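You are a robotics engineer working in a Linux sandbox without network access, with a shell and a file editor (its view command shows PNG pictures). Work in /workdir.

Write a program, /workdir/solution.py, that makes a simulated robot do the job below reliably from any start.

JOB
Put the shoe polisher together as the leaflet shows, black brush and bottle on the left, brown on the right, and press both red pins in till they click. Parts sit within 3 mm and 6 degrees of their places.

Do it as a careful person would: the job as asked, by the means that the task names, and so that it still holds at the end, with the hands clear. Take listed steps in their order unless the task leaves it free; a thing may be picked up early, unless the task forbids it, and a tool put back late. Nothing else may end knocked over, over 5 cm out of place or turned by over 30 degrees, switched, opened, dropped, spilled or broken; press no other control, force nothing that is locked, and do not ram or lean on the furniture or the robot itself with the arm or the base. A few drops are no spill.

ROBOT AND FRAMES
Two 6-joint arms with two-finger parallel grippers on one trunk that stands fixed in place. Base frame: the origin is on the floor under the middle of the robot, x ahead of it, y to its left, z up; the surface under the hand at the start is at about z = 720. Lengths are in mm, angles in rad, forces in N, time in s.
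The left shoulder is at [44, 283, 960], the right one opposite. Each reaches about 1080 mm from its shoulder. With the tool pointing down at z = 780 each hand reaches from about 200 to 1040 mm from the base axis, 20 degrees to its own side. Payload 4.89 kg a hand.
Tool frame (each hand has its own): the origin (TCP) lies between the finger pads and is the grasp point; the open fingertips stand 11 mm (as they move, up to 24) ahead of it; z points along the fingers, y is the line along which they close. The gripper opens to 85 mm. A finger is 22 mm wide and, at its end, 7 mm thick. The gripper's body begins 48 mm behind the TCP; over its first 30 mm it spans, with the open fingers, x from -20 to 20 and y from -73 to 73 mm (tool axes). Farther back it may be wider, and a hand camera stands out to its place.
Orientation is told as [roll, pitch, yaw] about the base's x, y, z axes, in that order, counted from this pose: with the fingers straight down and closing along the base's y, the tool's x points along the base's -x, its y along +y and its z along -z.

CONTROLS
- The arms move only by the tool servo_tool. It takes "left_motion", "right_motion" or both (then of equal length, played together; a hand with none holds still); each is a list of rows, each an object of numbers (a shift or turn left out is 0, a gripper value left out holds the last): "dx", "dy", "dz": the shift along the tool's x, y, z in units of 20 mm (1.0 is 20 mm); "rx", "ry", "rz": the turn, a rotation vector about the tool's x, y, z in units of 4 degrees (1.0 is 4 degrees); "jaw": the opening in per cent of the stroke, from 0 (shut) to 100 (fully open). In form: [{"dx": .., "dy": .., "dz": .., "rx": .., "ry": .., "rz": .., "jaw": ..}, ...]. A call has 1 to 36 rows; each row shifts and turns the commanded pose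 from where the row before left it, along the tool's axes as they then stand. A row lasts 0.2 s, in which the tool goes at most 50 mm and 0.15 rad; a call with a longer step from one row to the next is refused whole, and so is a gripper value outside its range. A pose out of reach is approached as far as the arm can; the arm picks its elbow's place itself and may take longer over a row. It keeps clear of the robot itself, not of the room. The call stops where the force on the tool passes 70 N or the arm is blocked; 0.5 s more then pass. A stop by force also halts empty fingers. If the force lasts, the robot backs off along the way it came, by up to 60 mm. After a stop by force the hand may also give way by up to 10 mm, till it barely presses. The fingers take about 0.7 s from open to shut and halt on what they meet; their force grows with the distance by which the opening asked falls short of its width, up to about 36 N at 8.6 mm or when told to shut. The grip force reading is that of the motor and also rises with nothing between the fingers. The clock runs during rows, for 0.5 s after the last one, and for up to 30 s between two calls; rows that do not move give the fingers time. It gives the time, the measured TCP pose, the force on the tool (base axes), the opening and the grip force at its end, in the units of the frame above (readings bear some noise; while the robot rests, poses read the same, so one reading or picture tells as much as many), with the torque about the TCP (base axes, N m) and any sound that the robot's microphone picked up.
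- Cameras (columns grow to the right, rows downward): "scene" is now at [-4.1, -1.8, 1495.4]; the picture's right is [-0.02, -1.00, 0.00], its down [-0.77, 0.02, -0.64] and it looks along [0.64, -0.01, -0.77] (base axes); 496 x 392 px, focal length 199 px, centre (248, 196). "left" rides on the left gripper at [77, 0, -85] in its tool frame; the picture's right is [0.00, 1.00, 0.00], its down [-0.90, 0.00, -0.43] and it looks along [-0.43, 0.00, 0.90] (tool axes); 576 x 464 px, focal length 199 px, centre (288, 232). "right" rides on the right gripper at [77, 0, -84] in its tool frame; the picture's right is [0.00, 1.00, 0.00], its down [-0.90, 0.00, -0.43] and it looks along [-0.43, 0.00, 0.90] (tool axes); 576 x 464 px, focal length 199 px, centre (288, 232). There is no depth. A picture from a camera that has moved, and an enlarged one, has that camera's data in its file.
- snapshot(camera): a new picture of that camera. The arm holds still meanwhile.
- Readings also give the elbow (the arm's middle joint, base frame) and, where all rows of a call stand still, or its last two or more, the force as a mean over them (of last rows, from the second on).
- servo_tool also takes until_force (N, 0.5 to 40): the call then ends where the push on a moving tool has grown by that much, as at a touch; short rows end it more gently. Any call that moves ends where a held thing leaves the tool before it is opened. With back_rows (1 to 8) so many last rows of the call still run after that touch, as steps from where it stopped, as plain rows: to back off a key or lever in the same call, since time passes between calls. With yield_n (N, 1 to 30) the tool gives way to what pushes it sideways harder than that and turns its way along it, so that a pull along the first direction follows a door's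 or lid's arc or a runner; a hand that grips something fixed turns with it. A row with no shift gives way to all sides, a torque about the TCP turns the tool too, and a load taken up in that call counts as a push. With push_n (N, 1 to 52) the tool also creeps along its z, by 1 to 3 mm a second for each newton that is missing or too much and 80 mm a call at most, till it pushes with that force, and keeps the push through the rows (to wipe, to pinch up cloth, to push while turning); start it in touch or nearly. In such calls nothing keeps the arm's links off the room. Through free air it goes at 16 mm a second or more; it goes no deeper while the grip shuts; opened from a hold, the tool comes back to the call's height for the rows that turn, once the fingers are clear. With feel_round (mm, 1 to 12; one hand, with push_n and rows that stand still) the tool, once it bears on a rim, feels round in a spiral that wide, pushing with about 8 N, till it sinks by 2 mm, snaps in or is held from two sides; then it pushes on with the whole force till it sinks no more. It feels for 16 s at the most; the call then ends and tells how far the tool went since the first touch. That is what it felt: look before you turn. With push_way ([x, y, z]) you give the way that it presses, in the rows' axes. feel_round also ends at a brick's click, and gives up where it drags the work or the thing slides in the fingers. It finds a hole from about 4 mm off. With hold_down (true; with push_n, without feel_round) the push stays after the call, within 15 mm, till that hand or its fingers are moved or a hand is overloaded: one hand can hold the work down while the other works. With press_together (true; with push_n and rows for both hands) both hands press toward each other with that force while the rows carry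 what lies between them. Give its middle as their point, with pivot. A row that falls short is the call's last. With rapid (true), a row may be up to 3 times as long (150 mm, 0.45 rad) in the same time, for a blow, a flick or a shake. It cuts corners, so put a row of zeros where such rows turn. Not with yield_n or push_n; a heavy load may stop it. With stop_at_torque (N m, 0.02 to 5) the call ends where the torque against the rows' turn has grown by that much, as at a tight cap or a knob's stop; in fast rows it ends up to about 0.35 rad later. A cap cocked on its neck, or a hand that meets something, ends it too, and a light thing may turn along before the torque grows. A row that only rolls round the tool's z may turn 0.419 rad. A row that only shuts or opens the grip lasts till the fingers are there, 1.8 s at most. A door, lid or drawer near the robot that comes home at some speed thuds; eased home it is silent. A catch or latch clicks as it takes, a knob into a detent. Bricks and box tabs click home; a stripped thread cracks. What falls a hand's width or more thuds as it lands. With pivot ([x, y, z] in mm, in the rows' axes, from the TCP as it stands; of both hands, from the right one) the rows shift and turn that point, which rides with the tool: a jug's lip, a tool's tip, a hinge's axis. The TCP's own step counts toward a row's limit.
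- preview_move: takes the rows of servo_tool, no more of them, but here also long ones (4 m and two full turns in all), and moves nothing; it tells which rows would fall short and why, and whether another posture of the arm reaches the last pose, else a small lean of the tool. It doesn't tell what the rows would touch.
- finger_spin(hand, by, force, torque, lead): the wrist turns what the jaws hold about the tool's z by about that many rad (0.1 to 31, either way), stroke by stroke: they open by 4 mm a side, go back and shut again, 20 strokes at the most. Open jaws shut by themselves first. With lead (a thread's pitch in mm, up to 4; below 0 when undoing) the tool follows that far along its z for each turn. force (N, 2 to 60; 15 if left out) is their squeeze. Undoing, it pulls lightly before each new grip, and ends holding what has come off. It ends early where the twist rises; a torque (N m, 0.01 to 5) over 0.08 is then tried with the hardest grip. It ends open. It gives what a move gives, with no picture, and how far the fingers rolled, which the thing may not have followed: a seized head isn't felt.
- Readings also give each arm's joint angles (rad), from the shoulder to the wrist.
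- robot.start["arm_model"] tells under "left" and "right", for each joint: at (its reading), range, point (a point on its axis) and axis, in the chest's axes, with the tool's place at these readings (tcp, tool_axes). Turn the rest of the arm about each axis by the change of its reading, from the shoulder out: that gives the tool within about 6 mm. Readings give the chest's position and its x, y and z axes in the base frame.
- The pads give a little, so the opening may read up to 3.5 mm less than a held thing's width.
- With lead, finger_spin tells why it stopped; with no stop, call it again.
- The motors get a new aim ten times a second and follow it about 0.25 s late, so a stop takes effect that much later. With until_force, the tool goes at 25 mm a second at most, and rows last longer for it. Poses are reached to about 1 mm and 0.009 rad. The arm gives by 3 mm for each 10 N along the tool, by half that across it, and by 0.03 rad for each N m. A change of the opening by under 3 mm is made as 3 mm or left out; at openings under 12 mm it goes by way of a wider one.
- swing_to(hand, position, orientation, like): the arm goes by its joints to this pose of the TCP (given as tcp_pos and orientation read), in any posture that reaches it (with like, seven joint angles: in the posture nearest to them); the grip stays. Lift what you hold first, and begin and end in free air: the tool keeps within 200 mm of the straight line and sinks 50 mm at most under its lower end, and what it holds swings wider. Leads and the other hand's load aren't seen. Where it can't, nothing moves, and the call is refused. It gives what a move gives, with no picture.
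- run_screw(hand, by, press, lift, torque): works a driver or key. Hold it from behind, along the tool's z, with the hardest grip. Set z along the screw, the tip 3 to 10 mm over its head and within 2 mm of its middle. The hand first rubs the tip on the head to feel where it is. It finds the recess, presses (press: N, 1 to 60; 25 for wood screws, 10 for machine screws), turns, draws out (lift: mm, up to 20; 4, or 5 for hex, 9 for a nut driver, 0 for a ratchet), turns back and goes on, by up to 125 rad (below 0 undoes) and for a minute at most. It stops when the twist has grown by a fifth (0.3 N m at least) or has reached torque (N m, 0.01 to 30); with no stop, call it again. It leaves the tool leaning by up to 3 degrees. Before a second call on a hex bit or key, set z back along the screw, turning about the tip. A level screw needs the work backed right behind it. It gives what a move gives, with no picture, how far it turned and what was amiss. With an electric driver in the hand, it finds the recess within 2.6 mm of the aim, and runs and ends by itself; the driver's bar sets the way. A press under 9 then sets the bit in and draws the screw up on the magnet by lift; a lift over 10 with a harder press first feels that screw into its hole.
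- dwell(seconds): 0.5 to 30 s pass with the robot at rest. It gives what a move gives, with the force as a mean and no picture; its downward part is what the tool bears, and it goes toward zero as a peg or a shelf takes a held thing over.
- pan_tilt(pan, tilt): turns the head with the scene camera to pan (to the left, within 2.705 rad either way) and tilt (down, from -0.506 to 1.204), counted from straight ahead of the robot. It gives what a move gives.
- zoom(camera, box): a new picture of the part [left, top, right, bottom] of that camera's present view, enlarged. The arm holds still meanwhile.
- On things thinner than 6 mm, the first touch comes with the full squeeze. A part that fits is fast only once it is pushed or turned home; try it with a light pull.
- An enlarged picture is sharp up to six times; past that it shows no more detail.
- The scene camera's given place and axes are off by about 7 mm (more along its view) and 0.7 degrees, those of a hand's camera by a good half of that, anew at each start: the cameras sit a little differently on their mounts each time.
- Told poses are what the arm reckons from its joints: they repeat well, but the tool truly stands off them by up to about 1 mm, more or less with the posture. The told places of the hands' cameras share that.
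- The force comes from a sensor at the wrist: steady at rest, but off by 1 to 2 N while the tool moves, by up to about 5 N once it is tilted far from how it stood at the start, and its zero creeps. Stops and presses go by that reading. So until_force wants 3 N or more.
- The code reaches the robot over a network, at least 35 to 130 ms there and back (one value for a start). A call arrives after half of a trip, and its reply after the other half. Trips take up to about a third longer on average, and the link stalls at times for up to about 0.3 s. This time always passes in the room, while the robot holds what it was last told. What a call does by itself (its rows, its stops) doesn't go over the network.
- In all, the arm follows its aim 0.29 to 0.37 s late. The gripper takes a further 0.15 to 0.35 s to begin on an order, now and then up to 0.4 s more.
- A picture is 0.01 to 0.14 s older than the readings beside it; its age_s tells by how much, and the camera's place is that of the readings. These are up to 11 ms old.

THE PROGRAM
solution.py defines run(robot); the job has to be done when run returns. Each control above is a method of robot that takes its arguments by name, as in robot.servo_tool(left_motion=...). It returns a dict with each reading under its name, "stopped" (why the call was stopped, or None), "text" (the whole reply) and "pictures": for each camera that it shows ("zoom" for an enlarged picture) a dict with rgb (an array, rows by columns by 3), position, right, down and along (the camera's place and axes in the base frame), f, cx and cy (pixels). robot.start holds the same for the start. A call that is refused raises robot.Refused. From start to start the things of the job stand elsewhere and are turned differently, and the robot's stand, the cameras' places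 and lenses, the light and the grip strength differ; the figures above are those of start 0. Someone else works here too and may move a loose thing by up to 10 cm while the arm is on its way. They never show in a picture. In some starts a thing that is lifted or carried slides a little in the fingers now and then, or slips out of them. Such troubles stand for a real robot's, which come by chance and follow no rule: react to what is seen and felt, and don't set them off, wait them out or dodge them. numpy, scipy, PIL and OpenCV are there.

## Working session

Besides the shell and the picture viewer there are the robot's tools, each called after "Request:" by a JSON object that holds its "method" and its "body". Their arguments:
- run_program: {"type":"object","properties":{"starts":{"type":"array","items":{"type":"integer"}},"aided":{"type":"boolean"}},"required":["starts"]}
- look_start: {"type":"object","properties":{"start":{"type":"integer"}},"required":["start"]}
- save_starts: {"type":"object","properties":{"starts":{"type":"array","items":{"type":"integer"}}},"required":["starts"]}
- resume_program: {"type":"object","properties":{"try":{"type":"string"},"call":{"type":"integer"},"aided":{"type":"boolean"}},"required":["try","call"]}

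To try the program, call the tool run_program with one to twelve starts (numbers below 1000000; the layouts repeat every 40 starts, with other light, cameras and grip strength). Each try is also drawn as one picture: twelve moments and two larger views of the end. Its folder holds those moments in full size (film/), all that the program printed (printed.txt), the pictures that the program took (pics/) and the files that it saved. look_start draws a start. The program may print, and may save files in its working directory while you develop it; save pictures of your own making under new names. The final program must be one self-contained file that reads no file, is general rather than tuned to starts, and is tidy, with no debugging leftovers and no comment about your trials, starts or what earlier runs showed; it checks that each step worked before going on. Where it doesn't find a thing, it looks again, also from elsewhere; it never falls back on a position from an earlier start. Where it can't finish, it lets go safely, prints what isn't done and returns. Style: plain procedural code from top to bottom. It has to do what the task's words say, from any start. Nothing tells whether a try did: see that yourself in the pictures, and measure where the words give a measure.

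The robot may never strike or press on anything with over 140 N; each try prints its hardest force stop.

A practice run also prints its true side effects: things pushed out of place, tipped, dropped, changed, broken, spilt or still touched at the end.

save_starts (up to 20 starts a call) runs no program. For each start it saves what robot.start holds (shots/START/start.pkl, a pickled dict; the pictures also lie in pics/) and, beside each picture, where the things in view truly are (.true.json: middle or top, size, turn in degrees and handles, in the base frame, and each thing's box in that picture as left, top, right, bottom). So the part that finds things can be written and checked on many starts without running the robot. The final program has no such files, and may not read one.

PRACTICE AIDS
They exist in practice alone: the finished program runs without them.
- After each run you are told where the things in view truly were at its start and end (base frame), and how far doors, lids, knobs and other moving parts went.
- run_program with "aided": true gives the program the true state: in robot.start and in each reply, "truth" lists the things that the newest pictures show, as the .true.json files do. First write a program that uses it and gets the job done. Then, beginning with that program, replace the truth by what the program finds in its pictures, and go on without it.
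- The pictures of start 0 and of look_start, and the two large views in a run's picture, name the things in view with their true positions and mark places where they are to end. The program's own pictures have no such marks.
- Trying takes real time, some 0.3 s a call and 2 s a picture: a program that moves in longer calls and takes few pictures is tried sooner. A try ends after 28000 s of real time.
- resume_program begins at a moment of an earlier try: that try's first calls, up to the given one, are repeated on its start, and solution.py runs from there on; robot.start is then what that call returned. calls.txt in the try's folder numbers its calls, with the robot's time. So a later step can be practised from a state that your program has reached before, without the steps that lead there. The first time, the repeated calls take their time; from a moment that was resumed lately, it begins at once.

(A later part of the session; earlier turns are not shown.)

```bash
cd /workdir && cat src/60_job*
```

```text
# ---------------------------------------------------------------- handling one part

def goal_at(pose, way, depth, push=10.0, lead=8.0, **facts):
    """A place for a part: it goes there along `way`, the last `depth` mm of it inside or onto its seat."""
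    return {'pose': pose, 'way': way, 'depth': depth, 'travel': depth + lead, 'push': push, 'final': pose, **facts}


def misplacement(thing, goal, pose, point=(0, 0, 0)):
    """How far a point of a part falls short of where a pose would have it, how far aside it is, and the turn."""
    miss = apply(pose, point) - apply(thing['pose'], point)
    short = miss @ goal['way']
    angle = degrees_between(thing['pose'][:3, 2], pose[:3, 2])
    if thing['name'] == 'guard':
        angle = np.degrees(np.linalg.norm(log(thing['pose'][:3, :3].T @ pose[:3, :3])))
    return short, np.linalg.norm(miss - short * goal['way']), angle


def side_view(hand, thing, pose, opening):
    """Goes to a place beside and behind a tool pose and looks at a thing from there."""
    around = obstacles()
    places = [shifted(backed(pose, back), pose[:3, 1] * aside + Z * rise)
              for back, rise in ((45, 0), (25, 45), (70, -15)) for aside in (65, -65, 40, -40)]
    for place in sorted(places, key=lambda place: -room(hand, [place], round(gap(hand)), around, 20))[:2]:
        if posture(hand, place) and travel(hand, place, opening):
            return [close_look(hand, thing)]
    return peek(hand, thing, [])


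def approach(thing, job):
    """Goes over a thing and measures it from close by. Returns the plan as it then is, or None."""
    hand = job['hand']
    use(hand)
    views = side_view(hand, thing, backed(job['pick'], STAND_OFF), job['opening'])
    for _ in range(3):
        above = backed(job['pick'], STAND_OFF)
        if not travel(hand, above, job['opening']):
            thing['tried'].append((hand, job['pick']))
            return None
        views = views[-1:] + [close_look(hand, thing)]
        if not confirm(thing, views, max(FAIR - 0.08 * state['misses'], 0.3)):
            state['misses'] += 1
            forget(thing)
            return None
        job = plan(thing, job['goal'], hands=[hand], like=above)
        if not job:
            return None
        change = inv(above) @ backed(job['pick'], STAND_OFF)
        if np.linalg.norm(change[:3, 3]) < 25 and np.linalg.norm(log(change[:3, :3])) < 0.3:
            return job
    return None


def take(thing, job):
    """Grips a thing and lifts it; notes in the plan how it sits in the hand, and tells whether it does."""
    hand, pick, grip = job['hand'], job['pick'], job['grip']
    thing['tried'].append((hand, pick))
    move(hand, backed(pick, 35), opening=job['opening'], rest=3 * (abs(gap(hand) - job['opening']) > 3))
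    stopped = move(hand, backed(pick, 8), step=6, until_force=6) or move(hand, pick, step=2.5, until_force=6)
    if np.linalg.norm(tool(hand)[:3, 3] - pick[:3, 3]) < 3 or not stopped:
        set_jaw(hand, 0)
        if abs(gap(hand) - grip['width'] + 0.5) < 3.2 + 2 * (grip['entry'] is not grip['pose']):
            shift = (inv(tool(hand)) @ job['from'] - inv(grip['entry']))[:3, 3]
            job['held'] = shifted(inv(grip['pose']), shift * (1, 0, 1))
            snagged = move(hand, shifted(state['aim'][hand], 30 * job['lift']), step=5, until_force=20)
            if not snagged and holding(job):
                thing['tried'].pop()
                state['misses'] = 0
                return True
            if gap(hand) > 2:
                move(hand, pick, step=4, until_force=6)
        if gap(hand) > 2:
            set_jaw(hand, max(job['opening'], round(gap(hand)) + 6))
    move(hand, backed(state['aim'][hand], STAND_OFF))
    return False


def holding(job):
    return abs(gap(job['hand']) - job['grip']['width'] + 0.5) < 3.2


def anchor(view):
    """Takes out of a view the little by which its arm stands off its readings, as the polisher shows it."""
    offset = fit(SHAPES['polisher'], np.eye(4), [view], (0.7, 0.7, 0.7, 0, 0, 0), known()[1:], reaches=(1.5, 1, 0.7))[0]
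    base = state['base'][view['camera']]
    view['told'] = base @ inv(offset) @ inv(base) @ view['told']


def measure_held(thing, job, witness=False):
    """Finds how the part now sits in the fingers, in which it may have slid; as witness the other hand looks too."""
    hand, form = job['hand'], thing['form']
    now = tool(hand)
    start = thing['pose'] = now @ job['held']
    views = peek(other_hand(hand), thing, [apply(now, state['seat'][hand][:3, 3])]) if witness else []
    views.append(close_look(hand, thing))
    for view in views:
        anchor(view)
    others, pads = known(thing), inv(job['held']) @ frame(Z * (fingertip(job['grip']['width']) - 6))
    firm, slack = (0.7, 1.2, 0.7, 2, 3, 2), (2.5, 1.2, 2.5, 2.5, 6, 2.5)
    pose, mark = settle(form, start, views, others, slack if len(views) > 1 else firm, 0, pads)
    sag = now[:3, 1] * now[2, 1] - Z
    starts = [(shifted(start, length * sag), 0) for length in (4, 8)] + [(start, 9)]
    if mark < SURE:
        starts += [(start @ pads @ frame(axes=turn(Y, angle)) @ inv(pads), 5) for angle in (-36, -24, -12, 12, 24, 36)]
    pose, mark = best_fit([(pose, mark + 0.05)] + [settle(form, slid, views, others, slack, span, pads) for slid, span in starts])
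    if mark > 0.4:
        thing['pose'], job['held'] = pose, inv(now) @ pose


def tool_for(thing, job):
    """The tool pose that sets the held part at its goal."""
    place = job['to']
    if thing['name'] != 'guard':
        rest = place[:3, :3].T @ job['put'][:3, :3] @ job['held'][:3, :3]
        place = place @ frame(axes=exp(Z * np.arctan2(rest[1, 0] - rest[0, 1], rest[0, 0] + rest[1, 1])))
    return place @ inv(job['held'])


def can_put(thing, job):
    """Plans the put anew if the part has slid in the fingers; tells whether it can still go home."""
    hand, goal, form = job['hand'], job['goal'], thing['form']
    change = inv(job['put']) @ tool_for(thing, job)
    if np.linalg.norm(change[:3, 3]) < 4 and np.linalg.norm(log(change[:3, :3])) < 0.1:
        return True
    options = stances(twins(form, goal['pose']), inv(job['held']), job['put'])
    put = plan_put(hand, form, goal, job['grip'], options, obstacles(thing))
    job.update(put or {})
    ready = shifted(tool_for(thing, job), -goal['way'] * goal['travel'])
    return bool(put) or room(hand, [ready], job['grip']['width'], obstacles(thing)) > 0


def push_home(hand, home, goal):
    """Pushes along the goal's way, easing any side load; returns how far short of home the tool stopped."""
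    way = goal['way']
    for firmness in (1, 1, 1.5, 2):
        start = state['aim'][hand]
        lengths = [(home[:3, 3] - start[:3, 3]) @ way]
        while lengths[-1] > -3:
            lengths.append(lengths[-1] - (2 if abs(lengths[-1] - goal['depth']) < 7 or lengths[-1] < 7 else 5))
        play(hand, [shifted(start, way * (lengths[0] - length)) for length in lengths[1:]],
             until_force=firmness * goal['push'])
        short = (home[:3, 3] - tool(hand)[:3, 3]) @ way
        if not 1.5 < short < goal['depth'] - 6 or gap(hand) < 2:
            break
        force = vec(*state['reply'][hand + '_contact_force'])
        move(hand, shifted(state['aim'][hand], 0.25 * (force - way * (way @ force))))
    return short


def line_up(thing, job, witness):
    """Carries the held part to just before its goal, till it is seen to be in line; tells whether it still can go in."""
    hand, goal = job['hand'], job['goal']
    for again in range(4):
        if not holding(job) or not can_put(thing, job):
            return False
        ready = shifted(tool_for(thing, job), -goal['way'] * goal['travel'])
        miss = inv(ready) @ tool(hand)
        if again and np.linalg.norm(miss[:3, 3]) < 3 and np.linalg.norm(log(miss[:3, :3])) < 0.06:
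            return not move(hand, ready, rest=1) and holding(job)
        travel(hand, ready, load=(thing, job['held']))
        if holding(job):
            measure_held(thing, job, witness)
    return False


def bring_home(thing, job):
    """Carries the held part to its goal and pushes it in; tells whether it went in."""
    hand, goal, form = job['hand'], job['goal'], thing['form']
    way, rim = goal['way'], goal['depth'] - 6
    state['heard'] = ''
    measure_held(thing, job)
    for attempt in range(4):
        witness = goal['depth'] > 0 and (attempt > 0 or form['kind'] in ('pin', 'guard'))
        if not line_up(thing, job, witness):
            return False
        home = tool_for(thing, job)
        job['short'] = push_home(hand, home, goal)
        if goal['depth'] and job['short'] > rim and holding(job):
            here = state['aim'][hand]
            play(hand, [here] * 2, push_n=goal['push'], feel_round=2.5 if form['kind'] == 'pin' else 4 + attempt,
                 push_way=[float(v) for v in way @ here[:3, :3]])
            job['short'] = push_home(hand, home, goal)
        thing['pose'] = tool(hand) @ job['held']
        if not holding(job):
            return False
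        if not goal['depth'] or form['kind'] == 'ring' and job['short'] < rim - 4:
            return True
        if form['kind'] != 'ring' and job['short'] < rim:
            measure_held(thing, job, witness)
            foot = form['hull'][form['hull'][:, 2] < form['hull'][:, 2].min() + 0.5].mean(0)
            short, aside, _ = misplacement(thing, goal, goal['pose'], foot)
            if short < rim + 1 and aside < 4:
                return True
        move(hand, shifted(state['aim'][hand], -way * (goal['travel'] - job['short'])), step=8)
    return False


def let_go(hand, opening):
    if gap(hand) > 2:
        set_jaw(hand, max(opening, round(gap(hand)) + 4))
    move(hand, backed(state['aim'][hand], 20), step=7)
    move(hand, backed(state['aim'][hand], STAND_OFF - 20), rest=2)


def lay_down(thing, job):
    """Puts a part that won't go in back where it was taken."""
    hand = job['hand']
    use(hand)
    back = tool_for(thing, dict(job, to=job['from'], put=job['pick']))
    if room(hand, [shifted(back, 40 * job['lift']), back], job['grip']['width'], obstacles(thing)) < -1:
        back = job['pick']
    travel(hand, shifted(back, 40 * job['lift']), load=(thing, job['held']))
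    if gap(hand) > 2:
        move(hand, back, step=3, until_force=5)
    thing['pose'] = tool(hand) @ job['held']
    thing['tried'].append((hand, job['pick']))
    let_go(hand, job['opening'])


def transfer(thing, job):
    """Takes a thing to the goal of a plan. Returns the plan if it was left there, or else None."""
    job = approach(thing, job)
    if not job:
        return None
    if take(thing, job):
        hand = job['hand']
        job['kept'] = bring_home(thing, job)
        if job['kept'] or gap(hand) < 2:
            thing['pose'] = tool(hand) @ job['held']
            let_go(hand, job['release'])
            use(hand)
            short, aside, _ = misplacement(thing, job['goal'], job['goal']['pose'])
            if job['kept'] or aside < 10 and short < job['goal']['travel']:
                return job
            print(f"The {thing['name']} slipped out of the fingers.")
            forget(thing)
            return None
        lay_down(thing, job)
    look_again(thing)
    return None


def seen_at_rest(hand, thing):
    """Measures a part that a hand has just left; tells whether it is there."""
    views = [close_look(hand, thing)]
    views += peek(hand, thing, eyes_of(views))
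    return confirm(thing, views, 0.35) or confirm(thing, views + peek(hand, thing, eyes_of(views)), 0.35)


def fingertips_at(hand, thing, point, contact, choices, opening):
    """Of the given tool axes the pose with the most room that has a spot of the fingertips on a point."""
    around = obstacles(thing)
    poses = [frame(point - axes @ (contact(axes) + Z * fingertip(opening)), axes) for axes in choices]
    return max(poses, key=lambda pose: room(hand, [pose, backed(pose, 45)], opening, around, 3))


def push_ring(hand, thing, goal, force):
    """Pushes a ring along the shaft with the fingers astride it; tells whether it then is home."""
    way = goal['way']
    face = goal['pose'][:3, 3] - way * thing['form']['thickness'] / 2 - 3 * Z
    choices = [turn(X, 12 * way[1]) @ turn(Z, yaw * way[1]) @ DOWN for yaw in (90, -90)]
    home = fingertips_at(hand, thing, face, lambda axes: 11 * X * np.sign(way @ axes[:, 0]), choices, 16)
    start = shifted(home, -way * (max(misplacement(thing, goal, goal['pose'])[0], 0) + 10))
    if not travel(hand, shifted(start, 55 * Z), opening=16) or move(hand, start, step=5, until_force=6):
        move(hand, shifted(start, 55 * Z))
        return False
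    move(hand, shifted(home, 4 * way), step=2.5, until_force=force)
    short = (home[:3, 3] - tool(hand)[:3, 3]) @ way
    thing['pose'] = shifted(goal['pose'], -way * short)
    move(hand, shifted(state['aim'][hand], -6 * way), shifted(state['aim'][hand], 55 * Z - 6 * way), step=15)
    return abs(short) < 2.5


def press_pin(hand, thing, goal, force):
    """Presses a pin that stands in its hole down with the shut fingers; tells whether it has clicked."""
    choices = [turn(Z, goal['side'] * yaw) @ DOWN for yaw in (-90, 90, 0, -45, 45)]
    pose = fingertips_at(hand, thing, apply(goal['final'], 8 * Z), lambda axes: 0 * X, choices, 0)
    if travel(hand, backed(pose, 45), opening=0):
        move(hand, backed(pose, 18))
        move(hand, backed(pose, -14), step=1.5, until_force=force)
        thing['pose'] = shifted(goal['final'], Z * max(tool(hand)[2, 3] - pose[2, 3], 0))
        move(hand, backed(pose, 45), opening=40, rest=2)
    return 'snap' in state['heard'] or 'click' in state['heard']


def secure(thing, job):
    """Checks a part that was left at its goal, helps a ring or a pin home, and tells whether it is home."""
    hand, goal, kind = job['hand'], job['goal'], thing['form']['kind']
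    felt = job['kept'] and (press_pin(hand, thing, goal, 35) if kind == 'pin' else kind == 'ring' and job['short'] < 1.5)
    for force in (10, 20, 30):
        left_at = thing['pose']
        seen = seen_at_rest(hand, thing)
        short, aside, angle = misplacement(thing, goal, goal['final'])
        if kind == 'ring' and (job['kept'] or seen and aside < 4):
            if not seen or aside > 4:
                thing['pose'], short = left_at, 0.0
            if felt and short < 2.2 or push_ring(hand, thing, goal, force):
                return True
        elif not seen:
            if not felt:
                forget(thing)
            return felt
        elif kind == 'pin' and aside < 4 and short > 3:
            felt = press_pin(hand, thing, goal, 32 + force / 4)
        else:
            return np.hypot(short, aside) < 3.6 and angle < 7 or felt and aside < 4
    return False


# ---------------------------------------------------------------- making room

def free_places(thing, ways):
    """Poses in which a thing could lie on the mat clear of everything, the best first."""
    form = thing['form']
    lanes = solids([block((0, 0, 60), (75, 300, 60))])
    group = join(known(thing) + state['cradles'] + [lanes] + ways)
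    pins = [other['pose'][:2, 3] for other in state['things'] if other['name'] == 'pin' and is_loose(other) and other is not thing]
    found = []
    for x in range(-170, 160, 15):
        for y in range(-420, 421, 30):
            for yaw in range(0, {'bottle': 1, 'ring': 180}.get(form['kind'], 360), 45):
                pose = frame((x, y, 0), turn(Z, yaw)) @ form['rests'][0]
                placed = apply(pose, form['hull'])
                if over(MAT, placed[placed[:, 2] < 4] * 1.02).all():
                    space = clearance(group, form['cloud'], pose, 45)
                    crowding = sum(max(200 - np.linalg.norm(pin - (x, y)), 0) / 10 for pin in pins)
                    if space > 6:
                        found.append((np.linalg.norm(thing['pose'][:2, 3] - (x, y)) / 40 + x / 15 + crowding - space, yaw, pose))
    return sorted(found, key=lambda entry: entry[0])


def own_step(thing, steps):
    return min((step for step in steps if step['name'] == thing['name']),
               key=lambda step: np.linalg.norm(step['pose'][:3, 3] - thing['pose'][:3, 3]))


def plan_later(thing, goal, steps, whole=True):
    """The plan for a thing, or only for its pick, as it will be once the steps before its own are done."""
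    now, before = state['things'], [step for step in steps if step['number'] < goal['number']]
    gone = [min((other for other in now if other['name'] == step['name'] and is_loose(other)), default=None,
                key=lambda other: np.linalg.norm(other['pose'][:3, 3] - step['pose'][:3, 3])) for step in before]
    state['things'] = [other for other in now if not any(other is out for out in gone + [thing.get('was')]) and
                       not (is_loose(other) and other['name'] == 'guard')]
    state['things'] += [{'name': step['name'], 'form': SHAPES[step['name']], 'pose': step['final'], 'fitted': step['number']}
                        for step in before]
    job = plan(thing, goal if whole else None)
    state['things'] = now
    return job


def set_aside(thing, goal, steps, keep_clear=None):
    """A plan to lay a thing on a free part of the mat, in a way from which it can be taken to its goal later.

    It is kept clear of the hand's way in the plan keep_clear.
    """
    if not plan(thing, None):
        return None
    tested, best = [], (np.inf, None)
    ways = [solids(gripper_shape(keep_clear['opening']), backed(keep_clear[end], length))
            for end in ('pick', 'put') for length in (0, 30, STAND_OFF)] if keep_clear else []
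    for _, yaw, pose in free_places(thing, ways):
        if len(tested) > 40 or any(was == yaw and np.linalg.norm(pose - other) < 110 for was, other in tested):
            continue
        tested.append((yaw, pose))
        later = plan_later(dict(thing, pose=pose, tried=[], was=thing), goal, steps)
        job = later and plan(thing, goal_at(pose, -Z, 0, 5, 20))
        if job and job['cost'] + later['cost'] < best[0]:
            best = job['cost'] + later['cost'], job
        if best[0] < 3 + 0.15 * len(tested):
            break
    return best[1]


def awkward(guard, steps):
    """Whether a guard lies against another part, or will be hard to take once the other parts are on."""
    parts = [solids(other['form']['blocks'], other['pose']) for other in state['things']
             if is_loose(other) and other is not guard]
    if parts and clearance(join(parts), guard['form']['cloud'], guard['pose'], 4) < 3:
        return True
    later = plan_later(guard, own_step(guard, steps), steps, whole=False)
    return not later or later['cost'] > 3.5


def next_move(things, steps):
    """The thing to take next and its plan: one of `things` for the first step, or else something out of the way."""
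    goal, jobs = steps[0], []
    for thing in sorted(things, key=lambda thing: np.linalg.norm(thing['pose'][:3, 3] - goal['pose'][:3, 3])):
        job = plan(thing, goal)
        if job and job['cost'] < 3.2:
            return thing, job
        jobs += [(thing, job)] if job else []
        near = blocked(thing, goal)
        near += sorted((other for other in state['things'] if is_loose(other) and other['form']['kind'] != 'ring' and
                        not any(other is listed for listed in [thing] + near) and
                        min(np.linalg.norm(other['pose'][:2, 3] - pose[:2, 3]) for pose in (thing['pose'], goal['pose'])) < 220),
                       key=lambda other: np.linalg.norm(other['pose'][:2, 3] - thing['pose'][:2, 3]))
        for group in [[other] for other in near] + [near] * (len(near) > 1):
            freed = plan(thing, goal, group)
            if freed and (not job or freed['cost'] < job['cost'] - 1):
                for other in group:
                    aside = set_aside(other, own_step(other, steps), steps, freed)
                    if aside:
                        return other, aside
        if job and job['cost'] < 6:
            return thing, job
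        aside = not blocked(thing, goal) and set_aside(thing, goal, steps)
        if aside:
            return thing, aside
    return jobs[0] if jobs else (None, None)


# ---------------------------------------------------------------- the job

def leaflet_steps():
    """The goals of the parts in the leaflet's order."""
    steps, reach = [], COLLAR
    for left, right in (('flange',) * 2, ('black brush', 'brown brush'), ('spacer',) * 2, ('buff',) * 2, ('flange',) * 2):
        thickness = SHAPES[left]['thickness']
        for name, side in ((left, 1), (right, -1)):
            pose = frame((0, side * (reach + thickness / 2), SHAFT_HEIGHT), ALONG_Y)
            steps.append(goal_at(pose, -side * Y, SHAFT_END - reach, name=name, side=side))
        reach += thickness
    for side in (1, -1):
        seated = frame(PIN_HOLE * (1, side, 1) + 8 * Z)
        steps.append(goal_at(shifted(seated, 10 * Z), -Z, 10, 6, 6, name='pin', side=side, final=seated))
    for name, side in (('black bottle', 1), ('brown bottle', -1)):
        steps.append(goal_at(frame(WELL * (1, side, 1) + 19 * Z), -Z, 18, name=name, side=side))
    for side in (1, -1):
        tongue = SOCKET * (1, side, 1) - 17 * Z
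        steps.append(goal_at(frame(tongue + GUARD_MIDDLE), -Z, 17, name='guard', side=side,
                             final=frame(tongue, turn(Y, -1.5)) @ frame(GUARD_MIDDLE)))
    return [dict(step, number=number) for number, step in enumerate(steps, 1)]


def still_to_do(steps):
    """The steps whose part isn't home; a bottle or a guard that has left its place counts as loose again."""
    for thing in state['things']:
        if thing['fitted'] and thing['form']['kind'] in ('bottle', 'guard'):
            step = steps[thing['fitted'] - 1]
            short, aside, angle = misplacement(thing, step, step['final'])
            if np.hypot(short, aside) > 3.6 or angle > 7:
                thing['fitted'] = 0
    return [step for step in steps if not any(thing['fitted'] == step['number'] for thing in state['things'])]


def carry_out(thing, job):
    """Does a planned move and notes what came of it."""
    job = transfer(thing, job)
    if job and 'number' in job['goal']:
        thing['fitted'] = job['goal']['number']
        if not secure(thing, job):
            thing['fitted'] = 0
        elif thing['form']['kind'] in ('ring', 'pin'):
            thing['pose'] = job['goal']['final']
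    elif job and not seen_at_rest(job['hand'], thing):
        forget(thing)
    thing['mark'] = 0.0


def clear_a_guard(steps, wanted):
    """Sets aside one guard for which `wanted` holds and that hasn't been moved yet; tells whether it tried."""
    for guard in state['things']:
        if guard['name'] == 'guard' and is_loose(guard) and 'cleared' not in guard and wanted(guard):
            guard['cleared'], spot = True, guard['pose'][:3, 3] * (1, 1, 0)
            job = set_aside(guard, own_step(guard, steps), steps)
            if job:
                carry_out(guard, job)
                if any(missing(name) for name in PARTS) and not missing('guard'):
                    state['lost at'] = spot
                    search(0)
                return True
    return False


def assemble(steps):
    """Works through the steps in their order, with a limited number of efforts for each."""
    efforts, searches = np.zeros(len(steps) + 1), 0
    while True:
        keep_watch()
        todo = still_to_do(steps)
        if not todo or efforts[todo[0]['number']] >= 16:
            return
        efforts[todo[0]['number']] += 1
        things = [thing for thing in state['things'] if thing['name'] == todo[0]['name'] and is_loose(thing)]
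        if not any(missing(name) for name in PARTS):
            searches = 0
        elif searches < 4 or not things and searches < 8:
            searches += 1
            if searches < 3 or not clear_a_guard(todo, lambda guard: guard['pose'][2, 2] < 0.95):
                search(searches % 4 - 1)
            continue
        if not things:
            return
        if len(todo) == len(steps) and clear_a_guard(todo, lambda guard: awkward(guard, todo)):
            continue
        thing, job = next_move(things, todo)
        if job:
            carry_out(thing, job)
            continue
        efforts[todo[0]['number']] += 4
        spots = [todo[0]['pose'][:2, 3]] + [thing['pose'][:2, 3] for thing in things]
        for other in list(state['things']):
            if is_loose(other) and cdist(spots, other['pose'][None, :2, 3]).min() < 130:
                look_again(other)


def begin(robot):
    """Starts with the job's frame on the table under the hands, till the polisher is found."""
    start = robot.start
    cameras = HANDS + ('scene',)
    state.clear()
    state.update(robot=robot, reply=start, heard='', misses=0, things=[], cradles=[],
                 base={camera: frame((700, 0, 729)) for camera in cameras},
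                 mount={camera: np.eye(4) for camera in cameras},
                 lens={camera: develop(camera, start['pictures'][camera]) for camera in cameras})
    state['aim'] = {hand: tool(hand) for hand in HANDS}
    state['seat'] = {hand: inv(tool(hand)) @ viewpoint(state['lens'][hand]) for hand in HANDS}


def run(robot):
    begin(robot)
    steps = leaflet_steps()
    if find_polisher() and survey():
        assemble(steps)
    else:
        print('The polisher was not found.')
    for step in still_to_do(steps):
        print(f"Not done: the {step['name']} on the {'left' if step['side'] > 0 else 'right'} is not fitted.")
```

```bash
cd /workdir && cat src/10_base.py src/20_motion.py src/40_table.py
```

```text
"""Assembles the shoe polisher in the leaflet's order.

Both hand cameras are calibrated on the polisher. Every part is found by fitting
its shape to pictures, gripped in a way that is checked against a model of the
table, measured again in the fingers, fitted by feel and checked in its place.
Lengths are in mm, angles in rad unless a name says degrees.
"""
from functools import lru_cache

import cv2
import numpy as np
from scipy.spatial import ConvexHull
from scipy.spatial.distance import cdist
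from scipy.spatial.transform import Rotation

HANDS = ('left', 'right')
SIDE = {'left': 1, 'right': -1}
X, Y, Z = np.eye(3)
DOWN = np.diag([-1.0, 1.0, -1.0])

state = {}


# ---------------------------------------------------------------- geometry

def vec(*values):
    return np.array(values, float)


def unit(v):
    return v / np.maximum(np.linalg.norm(v, axis=-1, keepdims=True), 1e-9)


def turn(axis, degrees):
    return Rotation.from_rotvec(np.radians(degrees) * np.asarray(axis, float)).as_matrix()


def exp(rotvec):
    return Rotation.from_rotvec(rotvec).as_matrix()


def log(matrix):
    return Rotation.from_matrix(matrix).as_rotvec()


def swing(a, b):
    """The shortest rotation that takes direction a to direction b."""
    axis = np.cross(a, b)
    if np.linalg.norm(axis) < 1e-6:
        return np.eye(3) if a @ b > 0 else turn(unit(np.cross(a, vec(0.3, 0.5, 0.8))), 180)
    return exp(unit(axis) * np.arctan2(np.linalg.norm(axis), a @ b))


def frame(position=(0, 0, 0), axes=np.eye(3)):
    pose = np.eye(4)
    pose[:3, :3], pose[:3, 3] = axes, position
    return pose


def inv(pose):
    return frame(-pose[:3, :3].T @ pose[:3, 3], pose[:3, :3].T)


def apply(pose, points):
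    return np.asarray(points, float) @ pose[:3, :3].T + pose[:3, 3]


def shifted(pose, shift):
    return frame(pose[:3, 3] + shift, pose[:3, :3])


def degrees_between(a, b):
    return np.degrees(np.arccos(np.clip(unit(a) @ unit(b), -1, 1)))


# ---------------------------------------------------------------- arm

SHOULDER = vec(60, 420, 960)
WRIST_OFFSET, UPPER_ARM, FOREARM, WRIST_LINK, TOOL_LENGTH = 134, 425, 392, 100, 242


def posture(hand, pose):
    """The wrist's roll and the places of the arm's joints for a tool pose, or None if it is out of easy reach."""
    mirror, base = vec(1, SIDE[hand], 1), state['base'][hand]
    pose = base @ pose
    along, across = pose[:3, 2] * mirror, pose[:3, 0] * mirror
    wrist = pose[:3, 3] * mirror - TOOL_LENGTH * along
    offset = wrist - SHOULDER
    radius = np.hypot(offset[0], offset[1])
    if radius < 210 or wrist[0] < 190 or wrist[1] < -300:
        return None
    bearing = np.arctan2(offset[1], offset[0]) + np.arcsin(WRIST_OFFSET / radius)
    ahead, normal = vec(np.cos(bearing), np.sin(bearing), 0), vec(-np.sin(bearing), np.cos(bearing), 0)
    if abs(along @ normal) > 0.9:
        return None
    link = unit((along @ ahead) * Z - along[2] * ahead)
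    knuckle = wrist - WRIST_LINK * link + WRIST_OFFSET * normal
    out, up = (knuckle - SHOULDER) @ ahead, knuckle[2] - SHOULDER[2]
    span = np.hypot(out, up)
    roll = np.arctan2(np.linalg.det([link, across, along]), -link @ across)
    if not 230 < span < UPPER_ARM + FOREARM - 8 or out < 60 or abs(roll) > 2.97:
        return None
    lift = np.arctan2(up, out) + np.arccos((UPPER_ARM ** 2 + span ** 2 - FOREARM ** 2) / (2 * UPPER_ARM * span))
    elbow = SHOULDER + UPPER_ARM * (np.cos(lift) * ahead + np.sin(lift) * Z)
    joints = np.vstack([wrist, wrist - WRIST_LINK * link, np.linspace(knuckle, elbow, 5)]) * mirror
    return {'roll': roll, 'bearing': bearing, 'joints': apply(inv(base), joints)}


def tool(hand):
    """The measured pose of a tool."""
    reply = state['reply']
    axes = Rotation.from_euler('xyz', reply[hand + '_orientation']).as_matrix() @ DOWN
    return inv(state['base'][hand]) @ frame(reply[hand + '_tcp_pos'], axes)


def gap(hand):
    return state['reply'][hand + '_finger_gap']


def other_hand(hand):
    return HANDS[1 - HANDS.index(hand)]


def arm_solids(hand):
    arm = posture(hand, tool(hand))
    links = [solids([block(joint, (55, 55, 55), radius=55) for joint in arm['joints']])] if arm else []
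    return join([solids(gripper_shape(gap(hand)), tool(hand))] + links)


def between(hand, start, end, step=35.0):
    """Poses on the straight way from start to end; the wrist rolls the way its joint allows."""
    lean = [log(swing(-Z, pose[:3, 2])) for pose in (start, end)]
    upright = [exp(-tilt) @ pose[:3, :3] @ DOWN for tilt, pose in zip(lean, (start, end))]
    yaw = [np.arctan2(axes[1, 0], axes[0, 0]) for axes in upright]
    spin = (yaw[1] - yaw[0] + np.pi) % (2 * np.pi) - np.pi
    arms = [posture(hand, pose) for pose in (start, end)]
    if all(arms):
        wanted = SIDE[hand] * sum(sign * (arm['roll'] + arm['bearing']) for sign, arm in zip((-1, 1), arms))
        spin += 2 * np.pi * np.round((wanted - spin) / (2 * np.pi))
    shift = end[:3, 3] - start[:3, 3]
    angle = np.degrees(np.hypot(spin, np.linalg.norm(lean[1] - lean[0])))
    count = int(np.ceil(max(np.linalg.norm(shift) / step, angle / 7, 0.5)))
    return [frame(start[:3, 3] + t * shift,
                  exp(lean[0] + t * (lean[1] - lean[0])) @ exp(Z * (yaw[0] + t * spin)) @ DOWN)
            for t in np.arange(1, count + 1) / count]


def play(hand, poses, opening=None, **options):
    """Runs the tool through closely spaced poses and keeps track of its commanded pose."""
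    for first in range(0, len(poses), 36):
        rows, start = [], state['aim'][hand]
        aim = start
        for pose in poses[first:first + 36]:
            step = inv(aim) @ pose
            values = [*step[:3, 3] / 20, *np.degrees(log(step[:3, :3])) / 4]
            rows.append(dict(zip(('dx', 'dy', 'dz', 'rx', 'ry', 'rz'), (round(float(v), 5) for v in values))))
            aim = pose
        if opening is not None:
            rows[0]['jaw'] = float(np.clip(opening / 0.85, 0, 100))
        reply = state['reply'] = state['robot'].servo_tool(**{hand + '_motion': rows}, **options)
        state['heard'] += reply['text'].lower()
        now = tool(hand)
        if reply['stopped'] or 'push_n' in options:
            way = unit(aim[:3, 3] - start[:3, 3])
            on_line = shifted(start, way * (way @ (now[:3, 3] - start[:3, 3])))
            straight = 'push_n' not in options and np.allclose(on_line[:3, :3], now[:3, :3], atol=0.03)
            state['aim'][hand] = on_line if straight and np.linalg.norm(on_line - now) < 2.5 else now
            return reply['stopped']
        if np.linalg.norm(reply[hand + '_contact_force']) < 4:
            miss, twist = now[:3, 3] - aim[:3, 3], log(now[:3, :3] @ aim[:3, :3].T)
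            aim = frame(aim[:3, 3] + miss - np.clip(miss, -0.55, 0.55),
                        exp(twist - np.clip(twist, -0.005, 0.005)) @ aim[:3, :3])
        state['aim'][hand] = aim
    return None


def move(hand, *targets, step=35.0, opening=None, rest=0, **options):
    """Goes through the target poses in straight lines; returns why it stopped early, if it did."""
    poses = [state['aim'][hand]]
    for target in targets:
        poses += between(hand, poses[-1], target, step)
    return play(hand, poses[1:] + poses[-1:] * rest, opening, **options)


def set_jaw(hand, opening):
    play(hand, [state['aim'][hand]] * (3 + int(abs(opening - gap(hand)) / 22)), opening)


# ---------------------------------------------------------------- what is on the table

# In the order of search: what is found is masked out of the pictures for the smaller things after it.
KIT = {'leaflet': 2, 'guard': 2, 'buff': 2, 'black brush': 1, 'brown brush': 1, 'black bottle': 1,
       'brown bottle': 1, 'bowl': 1, 'nail brush': 1, 'spacer': 2, 'pin': 2, 'flange': 4, 'post': 2, 'stand': 2}
PARTS = [name for name in KIT if SHAPES[name]['kind'] != 'fixture']
WORK_AREA = vec(-225, -580), vec(260, 560)
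MAT_AREA = vec(-180, -440), vec(165, 440)
SIDE_AREAS = [(vec(-225, -700), vec(260, -480)), (vec(-225, 480), vec(260, 700))]
BACK_AREA = vec(230, -560), vec(450, 400)
AREAS = {'leaflet': [BACK_AREA], 'guard': [WORK_AREA], 'pin': [WORK_AREA], 'bowl': SIDE_AREAS,
         'nail brush': SIDE_AREAS, 'post': [MAT_AREA], 'stand': [MAT_AREA]}

# Where a hand's camera looks from (for the left hand): its place, the tool's yaw, and its lean about x and y.
OUTLOOKS = (((0, 440, 330), -90, -15, 0), ((-30, 300, 350), 0, 0, 0), ((-240, 170, 270), 0, 0, -18),
            ((50, 110, 310), 0, 0, -20), ((-20, 70, 280), 90, 15, 0), ((20, 150, 260), -150, 0, 0))


def new_thing(name, pose):
    """Notes a thing. 'fitted' will be the number of its step, 'mark' how well the head's camera last saw it."""
    thing = {'name': name, 'form': SHAPES[name], 'pose': pose, 'fitted': 0, 'mark': 0.0, 'tried': []}
    state['things'].append(thing)
    if not any(np.linalg.norm(group['centre'][0, :2] - pose[:2, 3]) < 15 for group in state['cradles']):
        state['cradles'] += cradle(thing['form'], pose)
    return thing


def forget(thing):
    state['things'] = [other for other in state['things'] if other is not thing]
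    state['lost at'] = thing['pose'][:3, 3] * (1, 1, 0)


def known(*left_out):
    """The solids of all things but those named."""
    return [solids(thing['form']['blocks'], thing['pose']) for thing in state['things']
            if not any(thing is other for other in left_out)]


def obstacles(*left_out):
    return join(known(*left_out) + state['cradles'] + [solids([MAT, TABLE])])


def look(camera, point=None, radius=0.0, scale=1.0):
    """A picture enlarged round a point, or of all that lies ahead of the fingers."""
    lens = state['lens'][camera]
    size = lens['limit'] + 1
    middle, half = size * (0.5, 0.38), size * 0.38
    if point is not None:
        eye = viewpoint(lens) if camera == 'scene' else tool(camera) @ state['seat'][camera] @ state['mount'][camera]
        seen = apply(inv(eye), point)
        depth = max(seen[2], 30)
        half = size * np.clip(radius * lens['f'] * np.linalg.norm(seen) / depth ** 2 / size[1], 1 / 12, 0.499)
        middle = project(lens, seen)
    middle = np.clip(middle, half, size - half)
    reply = state['robot'].zoom(camera=camera, box=[float(edge) for edge in (*(middle - half), *(middle + half))])
    view = develop(camera, next(iter(reply['pictures'].values())), scale)
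    view['screens'] = [solids(gripper_shape(gap(hand)), tool(hand)) if hand == camera else arm_solids(hand) for hand in HANDS]
    return view


def rebase(camera, change):
    """Moves the job's frame as one camera's arm reckons it."""
    state['base'][camera] = state['base'][camera] @ change
    if camera in HANDS:
        state['aim'][camera] = inv(change) @ state['aim'][camera]


def park(hand):
    spot = inv(state['base'][hand]) @ frame((400, SIDE[hand] * 600, 1100), DOWN)
    if np.linalg.norm(state['aim'][hand] - spot) > 10:
        travel(hand, spot)


def use(hand):
    park(other_hand(hand))


def find_polisher():
    """Finds the polisher with the head's camera and makes its frame the frame of the job."""
    for hand in HANDS:
        park(hand)
    for pan, tilt in ((0.0, 0.85), (0.3, 0.8), (-0.3, 0.8), (0.0, 1.05)):
        state['robot'].pan_tilt(pan=pan, tilt=tilt)
        state['lens']['scene'] = develop('scene', state['robot'].snapshot(camera='scene')['pictures']['scene'])
        view = look('scene', np.zeros(3), 480)
        for pose, _ in seek(SHAPES['polisher'], [view], [], (-330, -400), (330, 400)):
            level = frame((*pose[:2, 3], 0), swing(X, unit(pose[:3, 0] * (1, 1, 0))))
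            for camera in state['base']:
                rebase(camera, level)
            new_thing('polisher', np.eye(4))
            return True
    return False


def calibrate(hand, views):
    """Fits the polisher's place and the seat of a hand's camera to views from several sides."""
    for span, reaches in ((35, (3,)), (8, (2.5, 2)), (0, (1.5, 1, 0.7, 0.5))):
        pose, support, seat = fit(SHAPES['polisher'], np.eye(4), views, (20, 20, 8, 0.3, 0.3, 3), span=span,
                                  reaches=reaches, mount_doubt=(4, 4, 4, 0.6, 0.6, 0.6))
        rebase(hand, pose)
        state['mount'][hand] = state['mount'][hand] @ seat
    return support > 0.5


def head_views():
    """Enlarged views of the whole table from the head, with both arms out of the way."""
    for hand in HANDS:
        park(hand)
    return [look('scene', vec(0, across, 20), 200) for across in (0, 330, -350)]


def calibrate_head(views):
    state['base']['scene'] = state['base']['left'].copy()
    landmarks = shape(SHAPES['polisher']['blocks'] + [block(MAT['pose'][:3, 3] * (1, 1, 0), MAT['half'] * (1, 1, 0))], 14)
    for span, reaches in ((35, (5,)), (0, (5, 3, 2, 1.5))):
        seat = fit(landmarks, np.eye(4), views, np.zeros(6), span=span, reaches=reaches,
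                   mount_doubt=(7, 7, 10, 0.8, 0.8, 0.8))[2]
        state['mount']['scene'] = state['mount']['scene'] @ seat


def tour(hand, outlooks, close_ups=None):
    """Takes a wide view from each outlook, and close-ups of the polisher if a list for them is given."""
    use(hand)
    side, views = SIDE[hand], []
    for place, yaw, roll, pitch in outlooks:
        axes = turn(X, side * roll) @ turn(Y, pitch) @ turn(Z, side * yaw) @ DOWN
        pose = frame(vec(*place) * (1, side, 1) - axes @ state['seat'][hand][:3, 3], axes)
        if posture(hand, pose) and travel(hand, pose, opening=85):
            views.append(look(hand))
            views[-1]['tool'] = state['base'][hand] @ tool(hand)
            if close_ups is not None:
                close_ups.append(look(hand, vec(0, side * 60, 70), 115))
    return views


def missing(name):
    return KIT[name] - sum(thing['name'] == name for thing in state['things'])


def add_missing(names, views):
    """Searches the views for those of the named things that aren't all known."""
    behind_mat = [solids([block((270, 0, 8), (100, 600, 8))])]
    for name in names:
        for low, high in AREAS.get(name, [MAT_AREA, WORK_AREA]):
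            others = known() + behind_mat * (name == 'stand')
            for pose, _ in seek(SHAPES[name], views, others, low, high, missing(name)) if missing(name) else ():
                in_cradle = state['cradles'] and distance(join(state['cradles']), pose[None, :3, 3])[0] < 15
                if name in PARTS or not in_cradle:
                    new_thing(name, pose)


def survey():
    """Calibrates the cameras on the polisher and finds the kit."""
    views = []
    for hand in HANDS:
        close_ups = []
        for outlooks in (OUTLOOKS, [(vec(*place) + (-40, -30, 30), *rest) for place, *rest in OUTLOOKS]):
            wide = tour(hand, outlooks, close_ups)
            if calibrate(hand, close_ups):
                break
        else:
            return False
        for view in wide:
            view['screens'] = [solids(gripper_shape(85), inv(state['base'][hand]) @ view['tool'])]
        views += wide
    from_head = head_views() + [look('scene', vec(250, -80, 60), 480)]
    calibrate_head(from_head)
    add_missing(KIT, views + from_head)
    for thing in list(state['things']):
        if thing['name'] in ('post', 'stand') and missing(thing['name']):
            new_thing(thing['name'], shifted(thing['pose'], -2 * thing['pose'][1, 3] * Y))
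    return True


def close_look(hand, thing):
    """An enlarged view of a thing; a coarse one of a brush, in which the bristles merge into one outline."""
    return look(hand, thing['pose'][:3, 3], 1.25 * thing['form']['size'] + 18, 0.25 if 'brush' in thing['name'] else 1.0)


def eyes_of(views):
    return [viewpoint(view)[:3, 3] for view in views]


def go_to_see(hand, points, eyes, left_out=(), reach=250):
    """Takes a hand to where its camera sees most of the points, from another side than the given eyes."""
    spot, arm = points.mean(0), arm_solids(other_hand(hand))
    screens, around = join(known(*left_out) + [arm]), join([obstacles(), arm])
    choices = []
    for bearing in range(0, 360, 30):
        for dip in (22, 42, 65):
            eye = spot - reach * turn(Z, bearing) @ turn(Y, dip) @ X
            axes = turn(Z, bearing) @ turn(Y, dip - 60) @ DOWN
            pose = frame(eye - axes @ state['seat'][hand][:3, 3], axes)
            if posture(hand, pose):
                angles = [degrees_between(eye - spot, other - spot) for other in eyes]
                fresh = min([60] + angles + [180 - angle for angle in angles]) / 100
                effort = np.linalg.norm(pose[:3, 3] - tool(hand)[:3, 3]) / 4000 + np.linalg.norm(axes - tool(hand)[:3, :3]) / 30
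                choices.append((hidden(screens, points, eye).mean() - fresh + effort, pose))
    for _, pose in sorted(choices, key=lambda choice: choice[0]):
        if room(hand, [pose], 85, around, 45) > 40 and route(hand, pose, 85)[0] > -3:
            return travel(hand, pose, opening=85)
    return False


def peek(hand, thing, eyes):
    """One more close view of a thing, as a list; a pin's thin shank counts as much as its head."""
    points = apply(thing['pose'], thing['form']['few edges'][:, 0])
    if thing['name'] == 'pin':
        points = np.vstack([points, apply(thing['pose'], np.linspace(-12 * Z, -34 * Z, len(points)))])
    return [close_look(hand, thing)] if go_to_see(hand, points, eyes, [thing]) else []


def nearer_hand(point):
    return 'left' if apply(state['base']['left'], point)[1] > 0 else 'right'


def look_round(spot):
    """Wide views of a spot on the table from three sides."""
    hand, views = nearer_hand(spot), []
    use(hand)
    points = np.array([spot + (x, y, 20) for x in range(-90, 91, 30) for y in range(-90, 91, 30)])
    for _ in range(3):
        if go_to_see(hand, points, eyes_of(views), reach=300):
            views.append(look(hand, spot, 190))
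    return views


def search(level):
    """Looks for the missing parts: round the place where one was lost, or else all over the table."""
    if level == 0 and 'lost at' in state:
        views = look_round(state['lost at'])
    else:
        offset = np.random.default_rng(int(state['reply']['time_s'])).uniform(-45, 45, 3) * (1, 1, 0)
        views = [view for hand in HANDS
                 for view in tour(hand, [(offset + place, *rest) for place, *rest in OUTLOOKS[:5]])]
    add_missing(PARTS, views + head_views())


def confirm(thing, views, least=FAIR):
    """Updates a thing's pose from close views; tells whether it is there."""
    if not views:
        return False
    form, others = thing['form'], known(thing)
    pose, mark = settle(form, thing['pose'], views, others, (3, 3, 3, 5, 5, 5))
    if mark < SURE + 0.1 * (form['kind'] == 'guard'):
        spot = thing['pose'][:2, 3]
        rivals = [settle(form, thing['pose'], views, others, (6, 6, 4, 6, 6, 6), span=10)]
        rivals += seek(form, views, others, spot - 0.6 * form['size'], spot + 0.6 * form['size']) if not thing['fitted'] else []
        pose, mark = best_fit([(pose, mark + 0.02)] + rivals)
    if mark > least and cradle(form, pose) and degrees_between(pose[:3, 2], pose[:3, 2] * (1, 1, 0)) < 7:
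        level = swing(pose[:3, 2], unit(pose[:3, 2] * (1, 1, 0))) @ pose[:3, :3]
        pose = frame((*pose[:2, 3], ground(pose[:3, 3]) + 0.97 * form['radius']), level)
        pose = settle(form, pose, views, others, (3, 3, 0.15, 1, 1, 4), basis=frame(axes=level.T))[0]
    if mark > least:
        thing.update(pose=pose, mark=0.0)
    return mark > least


def look_again(thing):
    """Measures a thing anew from two sides; forgets it if it isn't there."""
    hand = nearer_hand(thing['pose'][:3, 3])
    use(hand)
    views = peek(hand, thing, [])
    views += peek(hand, thing, eyes_of(views))
    if not confirm(thing, views) and not confirm(thing, views + peek(hand, thing, eyes_of(views))):
        forget(thing)


def keep_watch():
    """Checks from the head that all that can move is where it was, and looks again at what is not."""
    views, changed = head_views(), []
    for thing in state['things']:
        if is_loose(thing) or thing['form']['kind'] in ('bottle', 'guard'):
            view = min(views, key=lambda view: np.linalg.norm(
                project(view, apply(inv(viewpoint(view)), thing['pose'][:3, 3])) - view['limit'] / 2))
            mark = settle(thing['form'], thing['pose'], [view], known(thing), np.ones(6))[1]
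            changed += [thing] * (mark < 0.75 * thing['mark'] - 0.05)
            thing['mark'] = mark
    for thing in changed:
        look_again(thing)
```

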